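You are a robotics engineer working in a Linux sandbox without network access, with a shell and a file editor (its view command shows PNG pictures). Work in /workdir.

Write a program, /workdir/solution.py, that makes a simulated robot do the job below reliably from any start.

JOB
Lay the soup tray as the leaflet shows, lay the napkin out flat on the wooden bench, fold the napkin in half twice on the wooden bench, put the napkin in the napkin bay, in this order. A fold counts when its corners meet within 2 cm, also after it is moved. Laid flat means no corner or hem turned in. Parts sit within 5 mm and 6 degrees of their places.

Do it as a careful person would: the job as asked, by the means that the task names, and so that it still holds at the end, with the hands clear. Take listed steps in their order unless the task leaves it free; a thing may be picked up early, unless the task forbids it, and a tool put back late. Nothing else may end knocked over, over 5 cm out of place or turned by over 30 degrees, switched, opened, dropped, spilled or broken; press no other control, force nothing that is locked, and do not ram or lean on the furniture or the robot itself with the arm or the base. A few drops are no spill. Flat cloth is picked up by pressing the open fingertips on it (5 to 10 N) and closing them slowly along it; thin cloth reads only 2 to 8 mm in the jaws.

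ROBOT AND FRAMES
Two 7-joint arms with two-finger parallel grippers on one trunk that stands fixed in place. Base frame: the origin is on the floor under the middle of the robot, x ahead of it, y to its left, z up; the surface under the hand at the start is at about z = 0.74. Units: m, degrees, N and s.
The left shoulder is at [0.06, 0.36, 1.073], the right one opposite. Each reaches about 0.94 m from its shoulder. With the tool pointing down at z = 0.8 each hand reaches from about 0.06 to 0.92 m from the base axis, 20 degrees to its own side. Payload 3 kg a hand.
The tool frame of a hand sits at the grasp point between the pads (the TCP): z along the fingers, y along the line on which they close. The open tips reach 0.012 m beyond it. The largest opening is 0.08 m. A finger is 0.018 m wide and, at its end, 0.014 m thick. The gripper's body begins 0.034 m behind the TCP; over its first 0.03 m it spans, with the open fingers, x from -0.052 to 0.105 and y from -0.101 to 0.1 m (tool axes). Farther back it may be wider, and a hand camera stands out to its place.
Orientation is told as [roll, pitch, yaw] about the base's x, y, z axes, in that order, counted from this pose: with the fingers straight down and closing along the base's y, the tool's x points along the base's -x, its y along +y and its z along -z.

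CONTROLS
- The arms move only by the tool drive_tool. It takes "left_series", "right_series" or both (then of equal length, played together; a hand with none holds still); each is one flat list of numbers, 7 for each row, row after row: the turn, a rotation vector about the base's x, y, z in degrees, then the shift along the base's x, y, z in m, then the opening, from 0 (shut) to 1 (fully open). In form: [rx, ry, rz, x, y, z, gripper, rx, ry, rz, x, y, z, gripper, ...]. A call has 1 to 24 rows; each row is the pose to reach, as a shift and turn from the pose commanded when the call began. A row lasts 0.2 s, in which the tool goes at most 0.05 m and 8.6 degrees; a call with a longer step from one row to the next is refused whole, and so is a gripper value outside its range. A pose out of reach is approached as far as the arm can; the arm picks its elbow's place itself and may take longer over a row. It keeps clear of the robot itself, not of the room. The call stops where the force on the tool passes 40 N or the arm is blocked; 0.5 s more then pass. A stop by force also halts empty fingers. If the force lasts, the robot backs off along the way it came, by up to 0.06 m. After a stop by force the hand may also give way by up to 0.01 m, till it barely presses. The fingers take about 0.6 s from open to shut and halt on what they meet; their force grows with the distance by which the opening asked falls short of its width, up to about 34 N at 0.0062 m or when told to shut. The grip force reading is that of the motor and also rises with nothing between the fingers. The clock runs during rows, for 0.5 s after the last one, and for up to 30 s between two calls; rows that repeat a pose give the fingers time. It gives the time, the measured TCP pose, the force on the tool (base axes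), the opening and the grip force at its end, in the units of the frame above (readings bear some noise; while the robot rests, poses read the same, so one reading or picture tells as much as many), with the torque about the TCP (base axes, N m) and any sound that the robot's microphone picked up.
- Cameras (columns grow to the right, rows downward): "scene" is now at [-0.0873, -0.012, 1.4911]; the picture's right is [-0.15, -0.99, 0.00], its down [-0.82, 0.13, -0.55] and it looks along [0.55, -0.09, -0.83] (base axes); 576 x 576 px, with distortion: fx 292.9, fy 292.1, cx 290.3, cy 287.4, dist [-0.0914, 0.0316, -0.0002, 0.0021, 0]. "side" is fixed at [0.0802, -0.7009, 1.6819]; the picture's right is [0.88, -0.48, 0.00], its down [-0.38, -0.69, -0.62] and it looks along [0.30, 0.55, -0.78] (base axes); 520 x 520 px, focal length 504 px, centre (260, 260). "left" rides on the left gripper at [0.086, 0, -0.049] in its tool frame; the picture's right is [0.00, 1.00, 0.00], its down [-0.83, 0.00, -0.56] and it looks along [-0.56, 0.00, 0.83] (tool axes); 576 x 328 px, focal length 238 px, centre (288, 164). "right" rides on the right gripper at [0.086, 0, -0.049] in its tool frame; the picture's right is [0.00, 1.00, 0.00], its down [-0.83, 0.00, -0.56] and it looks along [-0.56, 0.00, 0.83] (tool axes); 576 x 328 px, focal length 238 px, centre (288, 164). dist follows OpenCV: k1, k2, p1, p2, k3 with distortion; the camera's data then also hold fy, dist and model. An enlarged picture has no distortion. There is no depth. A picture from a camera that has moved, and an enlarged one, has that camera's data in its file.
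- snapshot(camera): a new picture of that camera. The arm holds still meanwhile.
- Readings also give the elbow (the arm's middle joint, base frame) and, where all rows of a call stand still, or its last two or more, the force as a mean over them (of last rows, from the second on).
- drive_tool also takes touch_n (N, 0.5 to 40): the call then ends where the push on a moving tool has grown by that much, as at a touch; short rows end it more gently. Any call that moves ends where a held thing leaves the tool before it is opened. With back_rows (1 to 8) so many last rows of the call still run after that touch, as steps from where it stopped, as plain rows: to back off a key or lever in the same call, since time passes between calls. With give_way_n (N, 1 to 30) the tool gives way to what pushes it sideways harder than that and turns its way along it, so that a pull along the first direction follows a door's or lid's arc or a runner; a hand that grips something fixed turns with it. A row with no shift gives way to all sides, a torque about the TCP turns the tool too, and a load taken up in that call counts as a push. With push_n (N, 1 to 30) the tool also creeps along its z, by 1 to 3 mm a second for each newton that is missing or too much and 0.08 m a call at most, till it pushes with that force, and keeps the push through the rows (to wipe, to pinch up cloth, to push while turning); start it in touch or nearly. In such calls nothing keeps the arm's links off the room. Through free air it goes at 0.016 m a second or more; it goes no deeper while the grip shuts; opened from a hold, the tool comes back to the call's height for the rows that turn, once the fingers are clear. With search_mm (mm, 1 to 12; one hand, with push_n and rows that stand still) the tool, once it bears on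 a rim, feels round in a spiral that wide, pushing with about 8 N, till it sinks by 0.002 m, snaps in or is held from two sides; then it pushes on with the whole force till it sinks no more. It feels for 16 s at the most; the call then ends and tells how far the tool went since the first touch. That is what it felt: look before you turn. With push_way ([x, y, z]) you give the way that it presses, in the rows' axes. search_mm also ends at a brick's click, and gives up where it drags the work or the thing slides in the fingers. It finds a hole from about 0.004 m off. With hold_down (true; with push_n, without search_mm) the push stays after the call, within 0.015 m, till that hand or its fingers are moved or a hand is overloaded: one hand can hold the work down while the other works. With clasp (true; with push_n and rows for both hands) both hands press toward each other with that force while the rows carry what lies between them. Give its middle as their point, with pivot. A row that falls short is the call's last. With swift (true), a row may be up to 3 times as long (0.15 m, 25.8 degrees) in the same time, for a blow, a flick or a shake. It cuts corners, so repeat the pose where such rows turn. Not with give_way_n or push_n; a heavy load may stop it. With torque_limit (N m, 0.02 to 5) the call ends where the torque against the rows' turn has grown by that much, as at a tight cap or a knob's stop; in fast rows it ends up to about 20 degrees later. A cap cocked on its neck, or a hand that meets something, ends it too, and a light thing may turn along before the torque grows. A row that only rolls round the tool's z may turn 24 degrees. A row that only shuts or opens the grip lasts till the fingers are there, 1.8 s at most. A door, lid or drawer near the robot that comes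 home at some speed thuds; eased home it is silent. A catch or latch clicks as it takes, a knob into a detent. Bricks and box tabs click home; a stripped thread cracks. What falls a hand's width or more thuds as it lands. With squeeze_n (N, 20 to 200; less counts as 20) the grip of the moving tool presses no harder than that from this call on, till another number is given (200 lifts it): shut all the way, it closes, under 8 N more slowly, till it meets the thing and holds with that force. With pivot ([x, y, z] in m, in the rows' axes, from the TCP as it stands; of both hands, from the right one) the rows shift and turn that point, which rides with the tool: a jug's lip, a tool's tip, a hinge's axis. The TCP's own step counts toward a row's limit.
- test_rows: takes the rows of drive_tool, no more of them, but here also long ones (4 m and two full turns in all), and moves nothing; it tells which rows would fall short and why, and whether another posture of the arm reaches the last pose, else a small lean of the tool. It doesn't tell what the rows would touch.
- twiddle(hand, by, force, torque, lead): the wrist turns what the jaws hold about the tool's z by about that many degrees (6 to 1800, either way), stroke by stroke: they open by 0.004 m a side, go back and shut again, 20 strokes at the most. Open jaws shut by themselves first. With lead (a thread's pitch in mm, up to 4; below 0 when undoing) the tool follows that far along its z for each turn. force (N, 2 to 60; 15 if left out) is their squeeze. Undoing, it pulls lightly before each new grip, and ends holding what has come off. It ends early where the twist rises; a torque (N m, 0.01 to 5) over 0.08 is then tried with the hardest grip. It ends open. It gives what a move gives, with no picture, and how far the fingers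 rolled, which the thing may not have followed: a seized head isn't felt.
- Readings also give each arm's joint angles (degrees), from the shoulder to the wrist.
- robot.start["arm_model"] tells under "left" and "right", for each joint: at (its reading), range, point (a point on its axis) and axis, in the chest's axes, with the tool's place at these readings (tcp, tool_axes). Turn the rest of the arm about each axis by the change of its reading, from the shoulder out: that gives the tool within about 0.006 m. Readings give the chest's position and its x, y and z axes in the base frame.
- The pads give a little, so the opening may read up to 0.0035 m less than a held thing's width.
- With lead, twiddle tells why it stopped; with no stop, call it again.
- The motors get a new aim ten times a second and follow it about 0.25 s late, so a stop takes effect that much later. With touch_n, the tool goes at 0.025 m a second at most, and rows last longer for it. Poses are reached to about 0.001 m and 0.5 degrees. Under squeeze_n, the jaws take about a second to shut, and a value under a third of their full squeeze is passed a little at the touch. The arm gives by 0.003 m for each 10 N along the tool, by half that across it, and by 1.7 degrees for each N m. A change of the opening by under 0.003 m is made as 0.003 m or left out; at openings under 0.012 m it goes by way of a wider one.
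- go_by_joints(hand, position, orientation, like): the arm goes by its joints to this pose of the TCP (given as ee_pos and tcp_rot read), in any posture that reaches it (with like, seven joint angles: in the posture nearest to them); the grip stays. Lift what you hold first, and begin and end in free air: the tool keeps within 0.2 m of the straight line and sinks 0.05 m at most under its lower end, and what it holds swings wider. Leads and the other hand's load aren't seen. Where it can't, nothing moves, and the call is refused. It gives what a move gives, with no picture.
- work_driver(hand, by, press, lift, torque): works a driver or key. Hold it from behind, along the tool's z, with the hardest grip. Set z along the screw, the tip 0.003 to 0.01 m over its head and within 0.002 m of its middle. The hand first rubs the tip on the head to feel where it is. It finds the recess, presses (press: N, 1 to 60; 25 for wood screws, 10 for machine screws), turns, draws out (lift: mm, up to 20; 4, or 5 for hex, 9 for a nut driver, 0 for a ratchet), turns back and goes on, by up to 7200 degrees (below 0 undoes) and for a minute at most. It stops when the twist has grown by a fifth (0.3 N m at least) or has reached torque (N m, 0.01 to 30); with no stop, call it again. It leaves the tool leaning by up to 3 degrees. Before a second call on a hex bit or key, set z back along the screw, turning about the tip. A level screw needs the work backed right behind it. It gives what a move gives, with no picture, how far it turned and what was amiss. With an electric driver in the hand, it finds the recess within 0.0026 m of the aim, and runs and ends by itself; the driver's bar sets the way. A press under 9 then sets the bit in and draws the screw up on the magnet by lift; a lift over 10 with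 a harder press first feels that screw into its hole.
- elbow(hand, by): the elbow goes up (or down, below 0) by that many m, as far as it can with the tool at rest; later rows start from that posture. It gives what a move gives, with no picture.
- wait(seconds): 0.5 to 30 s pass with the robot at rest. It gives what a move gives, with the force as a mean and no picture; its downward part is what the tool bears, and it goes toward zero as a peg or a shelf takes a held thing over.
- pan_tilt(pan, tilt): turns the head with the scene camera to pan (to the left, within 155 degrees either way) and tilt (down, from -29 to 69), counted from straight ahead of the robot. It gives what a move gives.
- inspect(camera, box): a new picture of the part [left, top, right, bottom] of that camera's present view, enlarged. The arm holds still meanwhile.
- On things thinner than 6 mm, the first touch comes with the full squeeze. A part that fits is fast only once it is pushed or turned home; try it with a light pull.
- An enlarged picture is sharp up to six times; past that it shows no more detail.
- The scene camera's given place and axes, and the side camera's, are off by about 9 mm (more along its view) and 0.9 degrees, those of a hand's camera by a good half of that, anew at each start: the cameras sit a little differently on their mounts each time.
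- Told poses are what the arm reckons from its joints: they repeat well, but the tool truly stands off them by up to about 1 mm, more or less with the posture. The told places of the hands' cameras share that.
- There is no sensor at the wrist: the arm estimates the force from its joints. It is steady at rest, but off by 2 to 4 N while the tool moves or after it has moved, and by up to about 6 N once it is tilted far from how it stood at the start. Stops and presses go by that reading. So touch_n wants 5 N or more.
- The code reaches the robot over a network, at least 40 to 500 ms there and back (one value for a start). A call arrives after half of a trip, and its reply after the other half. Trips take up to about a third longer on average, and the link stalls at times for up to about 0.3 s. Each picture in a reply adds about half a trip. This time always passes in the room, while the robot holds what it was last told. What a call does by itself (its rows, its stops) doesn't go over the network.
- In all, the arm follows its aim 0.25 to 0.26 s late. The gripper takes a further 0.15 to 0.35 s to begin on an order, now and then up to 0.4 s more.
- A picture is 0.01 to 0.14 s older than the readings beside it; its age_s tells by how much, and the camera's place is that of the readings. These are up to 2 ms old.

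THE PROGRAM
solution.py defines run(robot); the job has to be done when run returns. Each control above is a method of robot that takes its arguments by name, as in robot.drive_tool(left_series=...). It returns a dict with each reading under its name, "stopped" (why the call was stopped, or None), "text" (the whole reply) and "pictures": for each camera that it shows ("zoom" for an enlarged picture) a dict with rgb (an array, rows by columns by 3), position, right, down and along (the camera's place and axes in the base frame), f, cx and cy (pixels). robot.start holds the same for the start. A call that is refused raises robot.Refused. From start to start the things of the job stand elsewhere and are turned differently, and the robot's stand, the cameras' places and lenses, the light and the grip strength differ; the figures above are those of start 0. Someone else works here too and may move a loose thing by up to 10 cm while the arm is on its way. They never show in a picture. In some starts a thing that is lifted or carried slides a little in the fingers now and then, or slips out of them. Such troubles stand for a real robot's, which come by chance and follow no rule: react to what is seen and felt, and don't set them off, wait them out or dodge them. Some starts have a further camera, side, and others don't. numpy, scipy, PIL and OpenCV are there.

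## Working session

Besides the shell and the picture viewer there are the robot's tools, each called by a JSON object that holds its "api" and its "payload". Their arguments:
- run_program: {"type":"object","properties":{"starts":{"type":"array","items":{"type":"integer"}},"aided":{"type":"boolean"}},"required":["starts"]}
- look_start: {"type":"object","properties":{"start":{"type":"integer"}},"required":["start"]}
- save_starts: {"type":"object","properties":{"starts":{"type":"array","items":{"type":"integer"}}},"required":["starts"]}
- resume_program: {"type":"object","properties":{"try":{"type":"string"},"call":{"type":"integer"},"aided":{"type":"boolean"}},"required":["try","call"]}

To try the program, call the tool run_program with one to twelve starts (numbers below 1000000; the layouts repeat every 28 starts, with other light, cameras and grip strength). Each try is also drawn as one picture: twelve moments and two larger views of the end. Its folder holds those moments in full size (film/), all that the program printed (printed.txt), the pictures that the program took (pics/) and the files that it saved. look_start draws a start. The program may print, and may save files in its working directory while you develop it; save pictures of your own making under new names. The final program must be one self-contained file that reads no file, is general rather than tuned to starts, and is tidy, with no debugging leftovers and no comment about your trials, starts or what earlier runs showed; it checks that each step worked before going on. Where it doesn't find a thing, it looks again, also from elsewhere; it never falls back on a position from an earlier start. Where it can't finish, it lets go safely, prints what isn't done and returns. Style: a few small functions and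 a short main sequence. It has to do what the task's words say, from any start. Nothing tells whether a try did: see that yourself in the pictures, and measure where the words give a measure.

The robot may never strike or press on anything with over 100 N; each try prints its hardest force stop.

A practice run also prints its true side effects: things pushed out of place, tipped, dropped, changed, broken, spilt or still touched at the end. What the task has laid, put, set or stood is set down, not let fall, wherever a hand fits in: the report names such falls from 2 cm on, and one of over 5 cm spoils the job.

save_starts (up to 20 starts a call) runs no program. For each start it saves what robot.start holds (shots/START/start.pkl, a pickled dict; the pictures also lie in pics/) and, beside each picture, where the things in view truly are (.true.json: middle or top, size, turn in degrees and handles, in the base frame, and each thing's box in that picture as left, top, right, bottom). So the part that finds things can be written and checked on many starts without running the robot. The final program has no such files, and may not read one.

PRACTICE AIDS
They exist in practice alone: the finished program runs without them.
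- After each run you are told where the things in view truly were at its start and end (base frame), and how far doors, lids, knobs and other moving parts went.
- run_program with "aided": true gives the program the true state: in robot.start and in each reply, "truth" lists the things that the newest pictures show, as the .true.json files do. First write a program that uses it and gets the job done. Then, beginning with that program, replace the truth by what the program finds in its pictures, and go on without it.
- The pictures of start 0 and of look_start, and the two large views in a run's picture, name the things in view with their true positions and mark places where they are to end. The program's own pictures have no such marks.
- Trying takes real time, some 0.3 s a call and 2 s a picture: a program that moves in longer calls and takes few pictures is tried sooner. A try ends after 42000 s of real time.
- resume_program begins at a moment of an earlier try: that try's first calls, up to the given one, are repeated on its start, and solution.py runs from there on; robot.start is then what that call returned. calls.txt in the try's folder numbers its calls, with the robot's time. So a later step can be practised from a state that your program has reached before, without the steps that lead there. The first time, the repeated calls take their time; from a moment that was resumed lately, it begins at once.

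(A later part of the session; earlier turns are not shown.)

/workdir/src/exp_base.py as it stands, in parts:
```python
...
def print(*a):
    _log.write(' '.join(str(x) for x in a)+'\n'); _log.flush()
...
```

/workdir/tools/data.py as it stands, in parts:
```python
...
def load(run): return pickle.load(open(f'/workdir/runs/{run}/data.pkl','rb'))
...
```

```bash
cd /workdir; ls; ls runs | tail -20; head -c 2500 runs/054_start0/log.txt; echo; cat dev/exp/e54.py
```

```text
__pycache__
build.py
dev
mk.sh
part
pics
runs
shots
solution.py
src
start0
tools
view
047_start21
047_start23
047_start25
047_start3
047_start5
047_start6
048_start6
049_start6
050_start6
051_start6
052_start6
053_start6
054_start0
054_start1
054_start2
054_start3
054_start4
054_start5
054_start6
054_start7
  go t=1.6 r=2   (r [0.399 -0.2005 1.05] [-0.1 -0.2 -10.1] err 1.1 [1.5 -0.1 0] 0.08 0)
repose left [0.4727 -0.0199 0.9739] (21.6 16.3 20.1 111.1 2.5 66.4 -149.7)
repose right [0.2473 0.0199 0.9739] (55.3 -14.3 12.4 151 -17.7 41.1 90.8)
{'stopped': None, 'text': 'every row is in reach', 'every row is in reach': ''}
  go t=11.1 r=24   (r [0.3996 -0.2003 1.05] [0.1 -0.1 -9.6] err 0.5 [-0.2 0.9 -0.1] 0.08 0)
repose left [0.5327 -0.0199 0.9739] (23.9 23.9 14.8 99.3 1.3 70.9 -152.2)
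repose right [0.3073 0.0199 0.9739] (51 -9.8 9.1 146.9 -19.8 39.3 85)
  go t=16.2 r=35   (r [0.4001 -0.2009 1.049] [0.2 0.1 -10] err 1.1 [-0.5 0.9 -0.4] 0.08 0.1)
repose left [0.5927 -0.0199 0.9739] (26.1 32.6 9.8 84.9 1.2 76.6 -155.3)
repose right [0.3673 0.0199 0.9739] (39 -4.5 14.8 141.4 -20.7 38.2 79.7)
  go t=21.2 r=56   (r [0.3999 -0.2002 1.05] [0.7 0.1 -9.9] err 0.5 [0.5 1.6 0] 0.08 0)
repose left [0.6527 -0.0199 0.9739] (25.3 44.2 9.1 65.2 -0.5 84.9 -157.1)
repose right [0.4273 0.0199 0.9739] (53.4 1.4 -5.2 134.8 -20.7 37.7 74)
  go t=26.3 r=78   (r [0.4003 -0.2001 1.05] [0.2 -0.1 -10] err 0.3 [0.8 1.7 -0.3] 0.08 0)
repose left [0.7127 -0.0199 0.9739] (25.7 46.3 5.3 62.9 1.5 73.1 -161.4)
repose refused right [0.4873 0.0199 0.9739]
R 0.6 0 -10 norepose
  go t=29.2 r=84   (r [0.4003 -0.2 1.05] [-0.1 0 30.4] err 0.4 [0.4 0.9 0] 0.08 0.1)
repose left [0.4591 0.0572 0.9739] (21.9 2.9 11.4 129.4 15.5 55.6 -126.4)
repose right [0.2609 -0.0572 0.9739] (83 -31.9 -29 165.2 -36.9 37.2 54.7)
  go t=35.6 r=100   (r [0.4007 -0.2004 1.05] [0.4 0.1 30.2] err 0.9 [-0.3 -0.6 -0.1] 0.08 0)
repose left [0.5191 0.0572 0.9739] (20.2 11.1 10 118.5 12.9 59 -127.4)
repose right [0.3209 -0.0572 0.9739] (76.6 -24.8 -30.4 161 -34.6 30.6 45.6)
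  go t=40.0 r=112   (r [0.3993 -0.1996 1.05] [0.5 0.1 30.2] err 0.8 [-0.3 0.9 -0.2] 0.08 0.1)
repose left [0.5791 0.0572 0.9739] (10.8 20.2 17.7 106.2 7.4 62.8 -126)
repose right [0.3809 -0.0572 0.9739] (65.2 -15.7 -23.3 155.1 -21.2 26.4 29.8)
  go t=44.8 r=125   (r [0.3998 -0.2007 1.05] [0.3 -0.4 30] err 0.8 [0.2 0.8 -1.1] 0.08 0)
repose left [0.6391 0.0572 0.9739] (10.9 29.6 16.4 91.7 4.6 68.4 -126.2)
repose right [0.4409 -0.0572 0.9739] (39.2 -7.2 -0.7 147.8 -5.4 24.8 12.9)
  go t=49.4 r=137   (r [0.3994 -0.1994 1.049] [0.3 -0.8 30] err 1 [0.5 0.4 -0.7] 0.08 0.1)
repose left [0.6991 0.0572 0.9739] (11.7 41 15.3 72.9 2.1 76.1 -126.6)
repose right [0.5009 -0.0572 0.9739] (36.9 0.3 -2.4 138.9 -2.3 26 6.6)
  go t=54.5 r=152   (r [0.3996 -0.2004 1.05] [0.1 -0.3 70] 
def rows_to(arms,seq):
    out={}
    for h in HANDS:
        p0,R0=arms.pose(h)
        out[h+'_series']=[float(v) for poses in seq for v in (*Rot.from_matrix(poses[h][1]@R0.T).as_rotvec(degrees=True),*(poses[h][0]-p0),0.5)]
    return out
def pairhold(mid,line,lean,half=0.06):
    return Hold({'left':mid+half*towards(line),'right':mid-half*towards(line)},line+90,dict(zip(HANDS,lean)))
def run(robot):
    bench=Bench(Arms(robot)); arms=bench.arms; res=[]; first=True
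    s=start_no(robot); y=(0.0,0.2,0.28,0.36)[s%4]
    for line in (-10,10,30,50,70,90,110,130)[s//4%2::2]:
      for x in (0.36,0.42,0.48,0.54,0.60):
        mid=np.array([x,y]); H=pairhold(mid,line,(15,15),0.12).at(0,0.22)
        arms.go({'right':(np.array([0.40,-0.2,1.05]),tool(line))})
        ok=arms.repose('left',*H['left']) and arms.repose('right',*H['right'])
        if not ok: note('R',x,y,line,'norepose'); continue
        out=[]
        for lean in ((20,0),(20,5),(20,10),(15,15),(10,20),(5,20),(0,20),(20,20)):
            h=pairhold(mid,line,lean)
            r=robot.test_rows(**rows_to(arms,[pairhold(mid,line,lean,0.09).at(0,0.12),h.at(0,0.04),h.at(0,0.005),h.at(0,0.1),h.at(0,0.28)]))
            if first: note({k:v for k,v in r.items() if k!='pictures'}); first=False
            out.append(r['text'])
        res.append((x,y,line,out)); _pickle.dump(res,open('res.pkl','wb'))
```

```bash
cd /workdir; wc -l part/*.py dev/*.py dev/exp/prim2.py
```

```text
    63 part/10_basics.py
    98 part/20_views.py
   159 part/25_arms.py
   126 part/30_tray.py
    93 part/40_ware.py
   150 part/45_find.py
   232 part/50_bench.py
   215 part/60_laying.py
    78 part/70_napkin.py
   314 part/80_folding.py
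    15 part/90_main.py
    14 dev/cl.py
    47 dev/cloth_run.py
    58 dev/hooks.py
    18 dev/lib.py
    41 dev/mock.py
    17 dev/plan.py
    16 dev/plan2.py
    24 dev/prof.py
    24 dev/room.py
    21 dev/sheets.py
     3 dev/sv.py
    13 dev/t1.py
    26 dev/t2.py
    23 dev/t3.py
    18 dev/t4.py
    23 dev/t5.py
    14 dev/t6.py
    11 dev/t7.py
    13 dev/t8.py
    13 dev/t9.py
    69 dev/trayfit.py
    16 dev/traymeasure.py
    66 dev/exp/prim2.py
  2131 total
```

```bash
cd /workdir; python - <<'E'
import pickle,re
rows=[]
for s in range(8):
    try: res=pickle.load(open(f'runs/054_start{s}/res.pkl','rb'))
    except Exception as e: print(s,e); continue
    rows+=res
texts=set()
for x,y,line,out in rows:
    for t in out: texts.add(re.sub(r'[-\d.]+','#',t)[:200])
for t in list(texts)[:14]: print(t)
print()
from collections import defaultdict
T=defaultdict(dict)
for x,y,line,out in rows:
    T[(y,line)][x]=''.join('+' if t.startswith('every row') else '.' for t in out)
print('leans (20,0),(20,5),(20,10),(15,15),(10,20),(5,20),(0,20),(20,20)')
for k in sorted(T): print(k,'  '.join(f"{x}:{T[k].get(x,'--------')}" for x in (0.36,0.42,0.48,0.54,0.60)))
E
```

```text
right hand would fall short: row #, # (row #: the arm would meet the other arm; short by # m and # degrees; another posture of the arm reaches the last pose)
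left hand would fall short: row # (row #: the arm would meet the other arm; short by # m and # degrees; another posture of the arm reaches the last pose)
right hand would fall short: row #, # (row #: 
right hand would fall short: row # (row #: the arm is stretched; short by # m and # degrees; another posture of the arm reaches the last pose)
right hand would fall short: row # (row #: the arm would meet the other arm; short by # m and # degrees; another posture of the arm reaches the last pose)
left hand would fall short: row #, #, # (row #: the arm would meet the robot's body; short by # m and # degrees; another posture of the arm reaches the last pose)
right hand would fall short: row #, #, #, #, # (row #: the arm is stretched; short by # m and # degrees; no clear posture reaches the last pose from here)
right hand would fall short: row #, #, # (row #: the arm is stretched; short by # m and # degrees; no clear posture reaches the last pose from here; it does with the tool turned by [#, #, #] degrees a
right hand would fall short: row #, # (row #: the arm would meet the other arm; short by # m and # degrees; no clear posture reaches the last pose from here; it does with the tool turned by [#, #, #] 
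left hand would fall short: row # (row #: the arm would meet the other arm; short by # m and # degrees; another posture of the arm reaches the last pose)
right hand would fall short: row #, #, # (row 
right hand would fall short: row #, # (row #: the arm is stretched; short by # m and # degrees; no clear posture reaches the last pose from here; it does with the tool turned by [#, #, #] degrees abou
left hand would fall short: row #, # (row #: the arm would meet the robot's body; short by # m and # degrees; another posture of the arm reaches the last pose)
left hand would fall short: row # (row #: the arm would meet the other arm; short by # m and # degrees; another posture of the arm reaches the last pose)
right hand would fall short: row # (row #: the
left hand would fall short: row #, # (row #: the arm would meet the other arm; short by # m and # degrees; another posture of the arm reaches the last pose)
left hand would fall short: row #, #, # (row #: the arm would meet the other arm; short by # m and # degrees; another posture of the arm reaches the last pose)
right hand would fall short: row #, # (r

leans (20,0),(20,5),(20,10),(15,15),(10,20),(5,20),(0,20),(20,20)
(0.0, -10) 0.36:++++++++  0.42:++++++++  0.48:.+++++++  0.54:..+++..+  0.6:--------
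(0.0, 10) 0.36:++++++++  0.42:++++++++  0.48:++++++++  0.54:++++++++  0.6:++++++++
(0.0, 30) 0.36:++++++++  0.42:++++++++  0.48:++++++++  0.54:++++++++  0.6:++++++++
(0.0, 50) 0.36:++++++++  0.42:++++++++  0.48:++++++++  0.54:++++++++  0.6:++++++++
(0.0, 70) 0.36:++++++.+  0.42:++++++++  0.48:++++++++  0.54:++++++++  0.6:++++++++
(0.0, 90) 0.36:++++++.+  0.42:++++++.+  0.48:++++++.+  0.54:++++++++  0.6:++++++++
(0.0, 110) 0.36:++++++.+  0.42:++++++.+  0.48:++++++++  0.54:++++++++  0.6:++++++++
(0.0, 130) 0.36:+++++..+  0.42:++++++.+  0.48:++++++.+  0.54:++++++++  0.6:++++++++
(0.2, -10) 0.36:..+++..+  0.42:..+++..+  0.48:--------  0.54:--------  0.6:--------
(0.2, 10) 0.36:.+++++.+  0.42:++++++++  0.48:++++++++  0.54:.+++++.+  0.6:..++++.+
(0.2, 30) 0.36:++++++++  0.42:++++++++  0.48:++++++++  0.54:++++++++  0.6:++++++++
(0.2, 50) 0.36:++++++++  0.42:++++++++  0.48:++++++++  0.54:++++++++  0.6:++++++++
(0.2, 70) 0.36:++++++++  0.42:++++++++  0.48:++++++++  0.54:++++++++  0.6:++++++++
(0.2, 90) 0.36:++++++++  0.42:++++++++  0.48:++++++++  0.54:++++++++  0.6:++++++++
(0.2, 110) 0.36:++++.+.+  0.42:++++++++  0.48:++++++++  0.54:++++++++  0.6:++++++++
(0.2, 130) 0.36:........  0.42:++++++++  0.48:++++++++  0.54:++++++++  0.6:++++++++
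(0.28, -10) 0.36:--------  0.42:--------  0.48:--------  0.54:...+++.+  0.6:--------
(0.28, 10) 0.36:.......+  0.42:.+++++.+  0.48:.+++++.+  0.54:..+++..+  0.6:..+++..+
(0.28, 30) 0.36:++++++++  0.42:.+++++.+  0.48:++++++++  0.54:++++++++  0.6:++++++++
(0.28, 50) 0.36:++++++++  0.42:++++++++  0.48:++++++++  0.54:++++++++  0.6:++++++++
(0.28, 70) 0.36:++++++++  0.42:++++++++  0.48:++++++++  0.54:++++++++  0.6:++++++++
(0.28, 90) 0.36:++++++++  0.42:++++++++  0.48:++++++++  0.54:++++++++  0.6:++++++++
(0.28, 110) 0.36:..+++..+  0.42:++++++++  0.48:++++++++  0.54:++++++++  0.6:..++++++
(0.28, 130) 0.36:........  0.42:..++++++  0.48:++++++++  0.54:++++++++  0.6:........
(0.36, -10) 0.36:--------  0.42:--------  0.48:--------  0.54:........  0.6:........
(0.36, 10) 0.36:--------  0.42:--------  0.48:...++..+  0.54:...++..+  0.6:........
(0.36, 30) 0.36:--------  0.42:.......+  0.48:++++++++  0.54:..++++++  0.6:....++++
(0.36, 50) 0.36:++++++++  0.42:++++++++  0.48:++++++++  0.54:.+++++++  0.6:...+++++
(0.36, 70) 0.36:++++++++  0.42:++++++++  0.48:++++++++  0.54:.+++++++  0.6:....++++
(0.36, 90) 0.36:++++++++  0.42:++++++++  0.48:++++++++  0.54:..++++++  0.6:........
(0.36, 110) 0.36:++++++++  0.42:++++++++  0.48:++++++++  0.54:....++++  0.6:........
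(0.36, 130) 0.36:.......+  0.42:++++++++  0.48:....++++  0.54:........  0.6:........
```

```bash
cd /workdir; cat part/10_basics.py part/25_arms.py dev/exp/prim2.py dev/res.sh dev/exp/e50.py dev/exp/e51.py
```

```text
"""Lay the soup tray, then spread the napkin, fold it twice and put it in the napkin bay."""
import copy
import itertools

import cv2
import numpy as np
from scipy.ndimage import gaussian_filter1d, map_coordinates, uniform_filter1d
from scipy.optimize import least_squares
from scipy.spatial.transform import Rotation as Rot

BENCH = 0.74
UP = np.array([0.0, 0.0, 1.0])
DOWN = np.diag([-1.0, 1.0, -1.0])
HANDS = ("left", "right")


class Unfinished(Exception):
    """A step that could not be done."""


# ---------------------------------------------------------------- geometry

def unit(v):
    return v / (np.linalg.norm(v, axis=-1, keepdims=True) + 1e-12)


def at(xy, z):
    return np.array([xy[0], xy[1], z])


def heading(v):
    return np.degrees(np.arctan2(v[1], v[0]))


def towards(degrees):
    return np.array([np.cos(np.radians(degrees)), np.sin(np.radians(degrees))])


def turn(axis, degrees):
    return Rot.from_rotvec(unit(np.asarray(axis, float)) * degrees, degrees=True).as_matrix()


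def angle(a, b):
    return np.degrees(np.arccos(np.clip(unit(a) @ unit(b), -1, 1)))


def swing(a, b):
    """The smallest rotation that takes direction a to direction b."""
    axis = np.cross(a, b)
    return turn(axis if np.linalg.norm(axis) > 1e-9 else np.cross(a, [0.6, 0.8, 0.01]), angle(a, b))


def tool(yaw, pitch=0.0):
    """Fingers down, the camera towards yaw + 180; pitch raises the camera's side."""
    return turn(UP, yaw) @ turn([0, 1, 0], pitch) @ DOWN


def distance(a, b):
    return np.linalg.norm(np.subtract(a[:2], b[:2]))


def ramp(values, low, high):
    return np.clip((values - low) / (high - low), 0, 1)


# ---------------------------------------------------------------- the arms

SHOULDER = {"left": np.array([0.06, 0.36, 1.073]), "right": np.array([0.06, -0.36, 1.073])}
LENS, SIGHT = np.array([0.086, 0.0, -0.049]), unit(np.array([-0.56, 0.0, 0.83]))
FULLY_OPEN = 0.08


def box(low, high, pitch=0.012):
    return np.array(list(itertools.product(*(np.linspace(a, b, int((b - a) / pitch) + 2) for a, b in zip(low, high)))))


BODY = np.vstack([box((-0.021, -0.102, -0.036), (0.021, 0.102, -0.035)), box((-0.02, -0.1, -0.105), (0.02, 0.1, -0.06), 0.04),
                  box((-0.053, -0.017, -0.08), (-0.03, 0.017, -0.035), 0.02), box((0.07, -0.016, -0.07), (0.104, 0.016, -0.042), 0.02),
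                  box((-0.045, -0.045, -0.15), (0.045, 0.045, -0.11), 0.05), box((-0.08, -0.08, -0.24), (0.08, 0.08, -0.17), 0.08)])
FINGER = np.vstack([box((-0.009, 0, -0.008), (0.009, 0.014, 0.012), 0.007), box((-0.01, 0.008, -0.035), (0.01, 0.026, -0.024), 0.01)])


def fingers(opening):
    return [(FINGER + [0, opening / 2, 0]) * [1, side, 1] for side in (-1, 1)]


def hand_points(opening):
    return np.vstack([BODY, *fingers(opening)])


def yaw_and_lean(hand, position, rotation):
    """The tool's yaw, taken within the range of the arm's last joint, that range's middle, and the tool's lean."""
    lean = swing(-UP, rotation[:, 2])
    middle = heading(position - 0.2 * rotation[:, 2] - SHOULDER[hand]) + (45 if hand == "right" else -45)
    yaw = middle + (heading(-(lean.T @ rotation)[:, 0]) - middle + 180) % 360 - 180
    return yaw, middle, Rot.from_matrix(lean).as_rotvec()


def stretch(hand, position, rotation):
    """How near the elbow is to fully bent or fully straight: 0 is easy, from 1 on the pose is out of reach."""
    wrist = position - 0.207 * rotation[:, 2] - SHOULDER[hand]
    along = wrist @ rotation[:, 2]
    span = np.hypot(along, np.linalg.norm(wrist - along * rotation[:, 2]) - 0.088)
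    return max(0, (0.29 - span) / 0.06, (span - 0.64) / 0.065)


def strain(hand, position, rotation):
    """The same for the elbow and the last joint together."""
    yaw, middle, _ = yaw_and_lean(hand, position, rotation)
    return max(stretch(hand, position, rotation), (abs(yaw - middle) - 100) / 45)


def eased(hand, position, rotation):
    """The pose, leant towards or away from the shoulder as far as it takes to bring it well within reach."""
    across = np.cross(UP, position - SHOULDER[hand])
    for lean in sorted(range(-40, 41, 2), key=abs):
        if stretch(hand, position, turn(across, lean) @ rotation) < 0.75:
            return position, turn(across, lean) @ rotation
    return position, rotation


def between(hand, start, end, shares):
    """Poses on the way from start to end, turning the way round that the last joint allows."""
    (yaw0, _, lean0), (yaw1, _, lean1) = yaw_and_lean(hand, *start[:2]), yaw_and_lean(hand, *end[:2])
    return [(start[0] + s * (end[0] - start[0]),
             Rot.from_rotvec(lean0 + s * (lean1 - lean0)).as_matrix() @ tool(yaw0 + s * (yaw1 - yaw0))) for s in shares]


def viewpoint(target, span, yaw, slant):
    """The tool's pose from which its camera looks at target, slant degrees off straight down."""
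    rotation = tool(yaw, 34 - slant)
    return target - rotation @ (span * SIGHT + LENS), rotation


class Arms:
    """The robot, its latest readings and what has been learnt of its hand cameras."""

    def __init__(self, robot):
        self.robot, self.state = robot, dict(robot.start)
        self.opening = {hand: FULLY_OPEN for hand in HANDS}
        self.mount = {hand: np.zeros(6) for hand in HANDS}
        self.wood = {hand: np.array([0.22, 0.35]) for hand in HANDS}

    def pose(self, hand):
        rotation = Rot.from_euler("xyz", self.state[hand + "_tcp_rot"], degrees=True).as_matrix() @ DOWN
        return np.array(self.state[hand + "_ee_pos"]), rotation

    def width(self, hand):
        return self.state[hand + "_gripper_width"]

    def path(self, goals, step, rows):
        """Rows of (position, rotation, opening) for each hand; None in a goal keeps what was before."""
        now = {hand: (*self.pose(hand), self.opening[hand]) for hand in goals[0]}
        path = {hand: [] for hand in now}
        for goal in goals:
            ends = {hand: tuple(a if b is None else b for a, b in itertools.zip_longest(now[hand], goal[hand])) for hand in now}
            count = rows
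            for hand in now:
                sweep = [Rot.from_matrix(r) for _, r in between(hand, now[hand], ends[hand], np.linspace(0, 1, 7))]
                degrees = 6 * max(np.degrees((a.inv() * b).magnitude()) for a, b in zip(sweep, sweep[1:]))
                count = max(count, int(degrees / 8) + 1, int(np.linalg.norm(ends[hand][0] - now[hand][0]) / step) + 1)
            shares = np.arange(1, count + 1) / count
            for hand in now:
                openings = now[hand][2] + shares * (ends[hand][2] - now[hand][2])
                path[hand] += [(*p, o) for p, o in zip(between(hand, now[hand], ends[hand], shares), openings)]
            now = ends
        return path

    def go(self, *goals, step=0.045, rows=1, hold=0, **options):
        """Drive through the goals, each {hand: (position, rotation, opening)}. Returns why it stopped, or None."""
        path = {hand: way + way[-1:] * hold for hand, way in self.path(goals, step, rows).items()}
        origin = {hand: self.pose(hand) for hand in path}
        for first in range(0, len(next(iter(path.values()))), 24):
            series = {}
            for hand, way in path.items():
                part, (position, rotation) = way[first:first + 24], origin[hand]
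                series[hand + "_series"] = [float(v) for p, r, opening in part for v in (
                    *Rot.from_matrix(r @ rotation.T).as_rotvec(degrees=True), *(p - position), np.clip(opening / FULLY_OPEN, 0, 1))]
                origin[hand], self.opening[hand] = part[-1][:2], part[-1][2]
            self.state.update(self.robot.drive_tool(**series, **options))
            note_move(self, path, origin, options)  # DEV
            if self.state["stopped"]:
                return self.state["stopped"]
            if "push_n" not in options and not all(self.is_at(hand, *origin[hand]) for hand in path):
                return "fell short"
        return None

    def shut(self, hands):
        """Shut the fingers till they grip with their full force."""
        for _ in range(4):
            if not self.go({hand: (None, None, 0.0) for hand in hands}, hold=2) and all(
                    self.state[hand + "_grip_force"] > 15 for hand in hands):
                return

    def is_at(self, hand, position, rotation):
        here, turned = self.pose(hand)
        return np.linalg.norm(here - position) < 0.008 and Rot.from_matrix(turned @ rotation.T).magnitude() < 0.06

    def repose(self, hand, position, rotation):
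        """Go by the joints, through free air, into the arm's natural posture for this pose."""
        yaw, middle, _ = yaw_and_lean(hand, position, rotation)
        side = 1 if hand == "right" else -1
        like = [side * (middle - side * 45), 10, 0, 125, 0, 45, side * (middle - yaw) - 45]
        try:
            self.state.update(self.robot.go_by_joints(
                hand=hand, position=position.tolist(), like=[float(joint) for joint in like],
                orientation=Rot.from_matrix(rotation @ DOWN).as_euler("xyz", degrees=True).tolist()))
            note("repose", hand, position, self.state[hand + "_joint angles"])  # DEV
        except self.robot.Refused:
            note("repose refused", hand, position)  # DEV
            return False
        return self.is_at(hand, position, rotation)

    def look(self, hand, part=None):
        """A picture by this hand's camera, or an enlarged part of one, with its own fingers masked out."""
        reply = self.robot.snapshot(camera=hand) if part is None else self.robot.inspect(camera=hand, box=part)
        view = View(reply["pictures"][hand if part is None else "zoom"], self.mount[hand], self.wood[hand])
        position, rotation = self.pose(hand)
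        for finger in fingers(self.width(hand)):
            view.free &= ~view.cover(finger @ rotation.T + position, 7)
        note_view(self, hand, reply, view)  # DEV
        return view
def snap(arms,tag,cams=HANDS):
    _D['k']=_D.get('k',0)+1
    for c in cams:
        r=arms.robot.snapshot(camera=c); cv2.imwrite('s%02d_%s_%s.png'%(_D['k'],tag,c[0]),r['pictures'][c]['rgb'][...,::-1])
    note_cloth(arms,tag)
class Hold:
    """spots = inner finger faces {hand: xy}; way = outward closing direction; lean {hand: deg}"""
    def __init__(s,spots,way,lean): s.spots,s.way,s.lean=spots,way,lean
    def line(s): return s.way+90*np.sign(towards(s.way+90)@(s.spots['left']-s.spots['right']))
    def poses(s,o,z=0.0,tip=0.0,sunk=None,ease=False):
        out={}; line=s.line(); w=towards(s.way)
        for h,xy in sorted(s.spots.items()):
            side=1 if h=='left' else -1
            R=turn(at(towards(s.way+90),0),tip)@tool(line+90+90*side,-s.lean[h])
            p=at(xy+o/2*w,BENCH+z+(o/2+0.014)*np.sin(np.radians(tip))+(sunk[h] if sunk else 0))-R@np.array([0.009*np.sign(s.lean[h]),0,0.012])
            out[h]=(*(eased(h,p,R) if ease else (p,R)),o)
        return out
    def at(s,d,z): return {h:p[:2] for h,p in Hold({h:xy+d*towards(s.way) for h,xy in s.spots.items()},s.way,s.lean).poses(0,z,ease=z>0.03).items()}
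    def mid(s): return (s.spots['left']+s.spots['right'])/2
    def to(s,mid,way):
        R=turn(UP,way-s.way)[:2,:2]
        return Hold({h:mid+R@(xy-s.mid()) for h,xy in s.spots.items()},way,s.lean)
def press(arms,hold,o,push,tip=0):
    arms.go({h:() for h in HANDS},rows=5,push_n=6)
    if push>6: arms.go({h:() for h in HANDS},rows=4,push_n=push)
    P=hold.poses(o,0,tip); sunk={h:arms.pose(h)[0][2]-P[h][0][2] for h in HANDS}
    note('sunk',[round(1000*sunk[h],1) for h in HANDS]); return sunk
def nip(bench,hold,o,thick=0,push=6):
    arms=bench.arms
    first=o+0.014+0.009 if thick else o
    tip=lambda x:min(np.degrees(np.arcsin(thick/(x+0.014))),4)
    if not hover(bench,{h:p[:2] for h,p in hold.poses(first,0.012,tip(first)).items()},first): note('hover failed'); return False
    sunk=press(arms,hold,first,push,tip(first))
    snap(arms,'pressed')
    if thick:
        arms.go(*(hold.poses(x,0,tip(x),sunk) for x in np.linspace(first,0.016,7)),rows=2,push_n=push)
        snap(arms,'shoved')
        arms.go(hold.poses(0.016,0.014),rows=3)
    else:
        arms.go(*(hold.poses(x,0,0,sunk) for x in np.linspace(o,0.008,5)),rows=2,push_n=push)
    empty=grip_cloth(arms,HANDS)
    snap(arms,'nipped')
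    return not empty
def unpinch(bench,hold,o,push=12):
    arms=bench.arms
    arms.go(hold.at(0.014,0.024),hold.at(0.012,0.016),hold.at(0.002,0.008),hold.at(0,0.006),step=0.02,hold=1)
    sunk=press(arms,hold,0,push)
    snap(arms,'down')
    arms.go(*(hold.poses(x,0,0,sunk) for x in np.linspace(0.012,o,5)),rows=2,push_n=push,hold=2)
    snap(arms,'opened')
    arms.go(hold.poses(o,0.05),rows=3)
    snap(arms,'released')
def drape_fold(bench,hold,end,reach,L):
    """end: where the hold should end; reach: hem beyond the inner finger; L: cloth hanging below the fingers"""
    arms=bench.arms
    arms.go(hold.at(0,0.04),hold.at(-0.1,L+0.03),step=0.035)
    m0=hold.mid()-0.1*towards(hold.way); m1=end.mid()+(reach+0.07)*towards(end.way); n=int(abs(end.way-hold.way)/15)+1
    arms.go(*(hold.to(m0+s*(m1-m0),hold.way+s*(end.way-hold.way)).at(0,L+0.03) for s in np.arange(1,n+1)/n),step=0.04,hold=3)
    snap(arms,'hang',[])
    arms.go(end.at(reach+0.01,L-0.02),end.at(reach-0.175,L-0.165),step=0.03)
    arms.go(end.at(reach-0.15,0.11),end.at(-0.04,0.06),step=0.03,hold=2)
    snap(arms,'half')
def aim(hold,targets,reach,inset):
    """the hold whose corners come on the targets {hand: xy}"""
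    line=heading(targets['left']-targets['right']); way=line+90*np.sign(towards(line+90)@towards(hold.way))
    return hold.to((targets['left']+targets['right'])/2-reach*towards(way)+inset*towards(line),way)
#!/bin/bash
# res.sh RUN exp.py : dev build for a resume, with the bench of that run
cd /workdir
python - "$1" <<'P' > /tmp/_bench.py
import sys,pickle,glob,numpy as np
d=pickle.load(open(sorted(glob.glob('/workdir/runs/%s*'%sys.argv[1]),key=len)[0]+'/bench.pkl','rb'))
print('from numpy import array, float32, float64\n_B=%r'%{k:(v if not isinstance(v,np.floating) else float(v)) for k,v in d.items()})
print('''
def resumed(robot):
    _D['watch']=True
    bench=Bench(Arms(robot)); arms=bench.arms
    bench.tray,bench.leaflet,bench.front,bench.left,arms.mount,arms.wood=(_B[k] for k in ('tray','leaflet','front','left','mount','wood'))
    for h in HANDS: arms.opening[h]=arms.width(h) if arms.width(h)>.005 else 0.0
    for step in LAYING: bench.pieces.append(place_of(bench,step))
    return bench
''')
P
python build.py /tmp/_bench.py "${@:2}"
def run(robot):
    bench=resumed(robot); arms=bench.arms
    robot.pan_tilt(pan=25,tilt=52)
    bench.travel('right',*STANDBY,FULLY_OPEN)
    sheet=look_at_napkin(bench,(0.47,0.35)); note('flat',is_flat(sheet),bench.tray)
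    if sheet.share<0.9: return
    K=_D['K'][:,:2].copy(); order=np.argsort(-K[:,0]); r,l=sorted(order[:2],key=lambda i:K[i,1]); fr,fl=sorted(order[2:],key=lambda i:K[i,1])
    line=heading(K[l]-K[r]); way=line-90; o=0.040; reach=o+0.013; u=towards(line); w=towards(way)
    hold=Hold({'right':K[r]-reach*w+0.011*u,'left':K[l]-reach*w-0.011*u},way,dict(left=0,right=0))
    if not nip(bench,hold,o): return
    end=hold.to(np.array([0.52,0.26]),-80)
    drape_fold(bench,hold,end,reach,SIDE-reach+0.003)
    K=_D['K'][:,:2]; end=aim(end,{'right':K[fr],'left':K[fl]},reach-0.006,0)
    unpinch(bench,end,o)
    bench.travel('right',*STANDBY)
    sheet=look_at_napkin(bench,(0.52,0.26),0.33)
    # fold 2
    K=_D['K'][:,:2].copy(); C=sheet.corners(10); note('C',C)
    u=unit(C[3]-C[0]); line=heading(u); way=line+90; w=towards(way); o=0.056; reach=o+0.013
    ends=np.array([K[r],K[fr]]); O=C[0]+u*max((ends-C[0])@u)+w*np.mean((ends-C[0])@w)
    hold=Hold({'right':O-reach*w+0.009*u,'left':C[3]-reach*w-0.012*u},way,dict(left=20,right=5))
    note('spacing',distance(*hold.spots.values()))
    if max(distance(K[r],K[fr]),distance(K[l],K[fl]))>0.022: return
    if not nip(bench,hold,o,0.0016,15): return
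    end=hold.to(np.array([0.46,0.24]),180+10)
    drape_fold(bench,hold,end,reach,SIDE-reach+0.003)
    K=_D['K'][:,:2]; T=(K[l]+K[fl])/2; w=towards(end.way); u=towards(end.line())
    end=end.to(end.mid()+T+0.009*u-reach*w-end.spots['right'],end.way)
    unpinch(bench,end,o)
    bench.travel('right',*STANDBY)
    sheet=look_at_napkin(bench,(0.46,0.24),0.28)
def run(robot):
    bench=resumed(robot); arms=bench.arms
    sheet=look_at_napkin(bench,(0.52,0.26),0.33)
    K=_D['K'][:,:2].copy(); C=sheet.corners(10); note('C',C)
    order=np.argsort(-K[:,0]); far,near=order[:2],order[2:]
    way=heading(C[1]-C[0]); u=towards(way+90); w=towards(way); o=0.056; reach=o+0.013
    O=C[1]+u*max((K[far]-C[1])@u)+w*np.mean((K[far]-C[1])@w)
    S=O+u*((C[2]-O)@u-0.016)
    hold=Hold({'right':O-reach*w+0.004*u,'left':S-reach*w},way,dict(left=15,right=11))
    note('spacing',distance(*hold.spots.values()))
    if not nip(bench,hold,o,0.0016,15): return
    end=hold.to(np.array([0.50,0.25]),5)
    drape_fold(bench,hold,end,reach,SIDE-reach+0.003)
    K=_D['K'][:,:2]; T=K[near].mean(0); w=towards(end.way); u=towards(end.line())
    end=end.to(end.mid()+T+0.014*u-(reach-0.004)*w-end.spots['right'],end.way)
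    unpinch(bench,end,o)
    bench.travel('right',*STANDBY)
    sheet=look_at_napkin(bench,(0.49,0.25),0.28)
```

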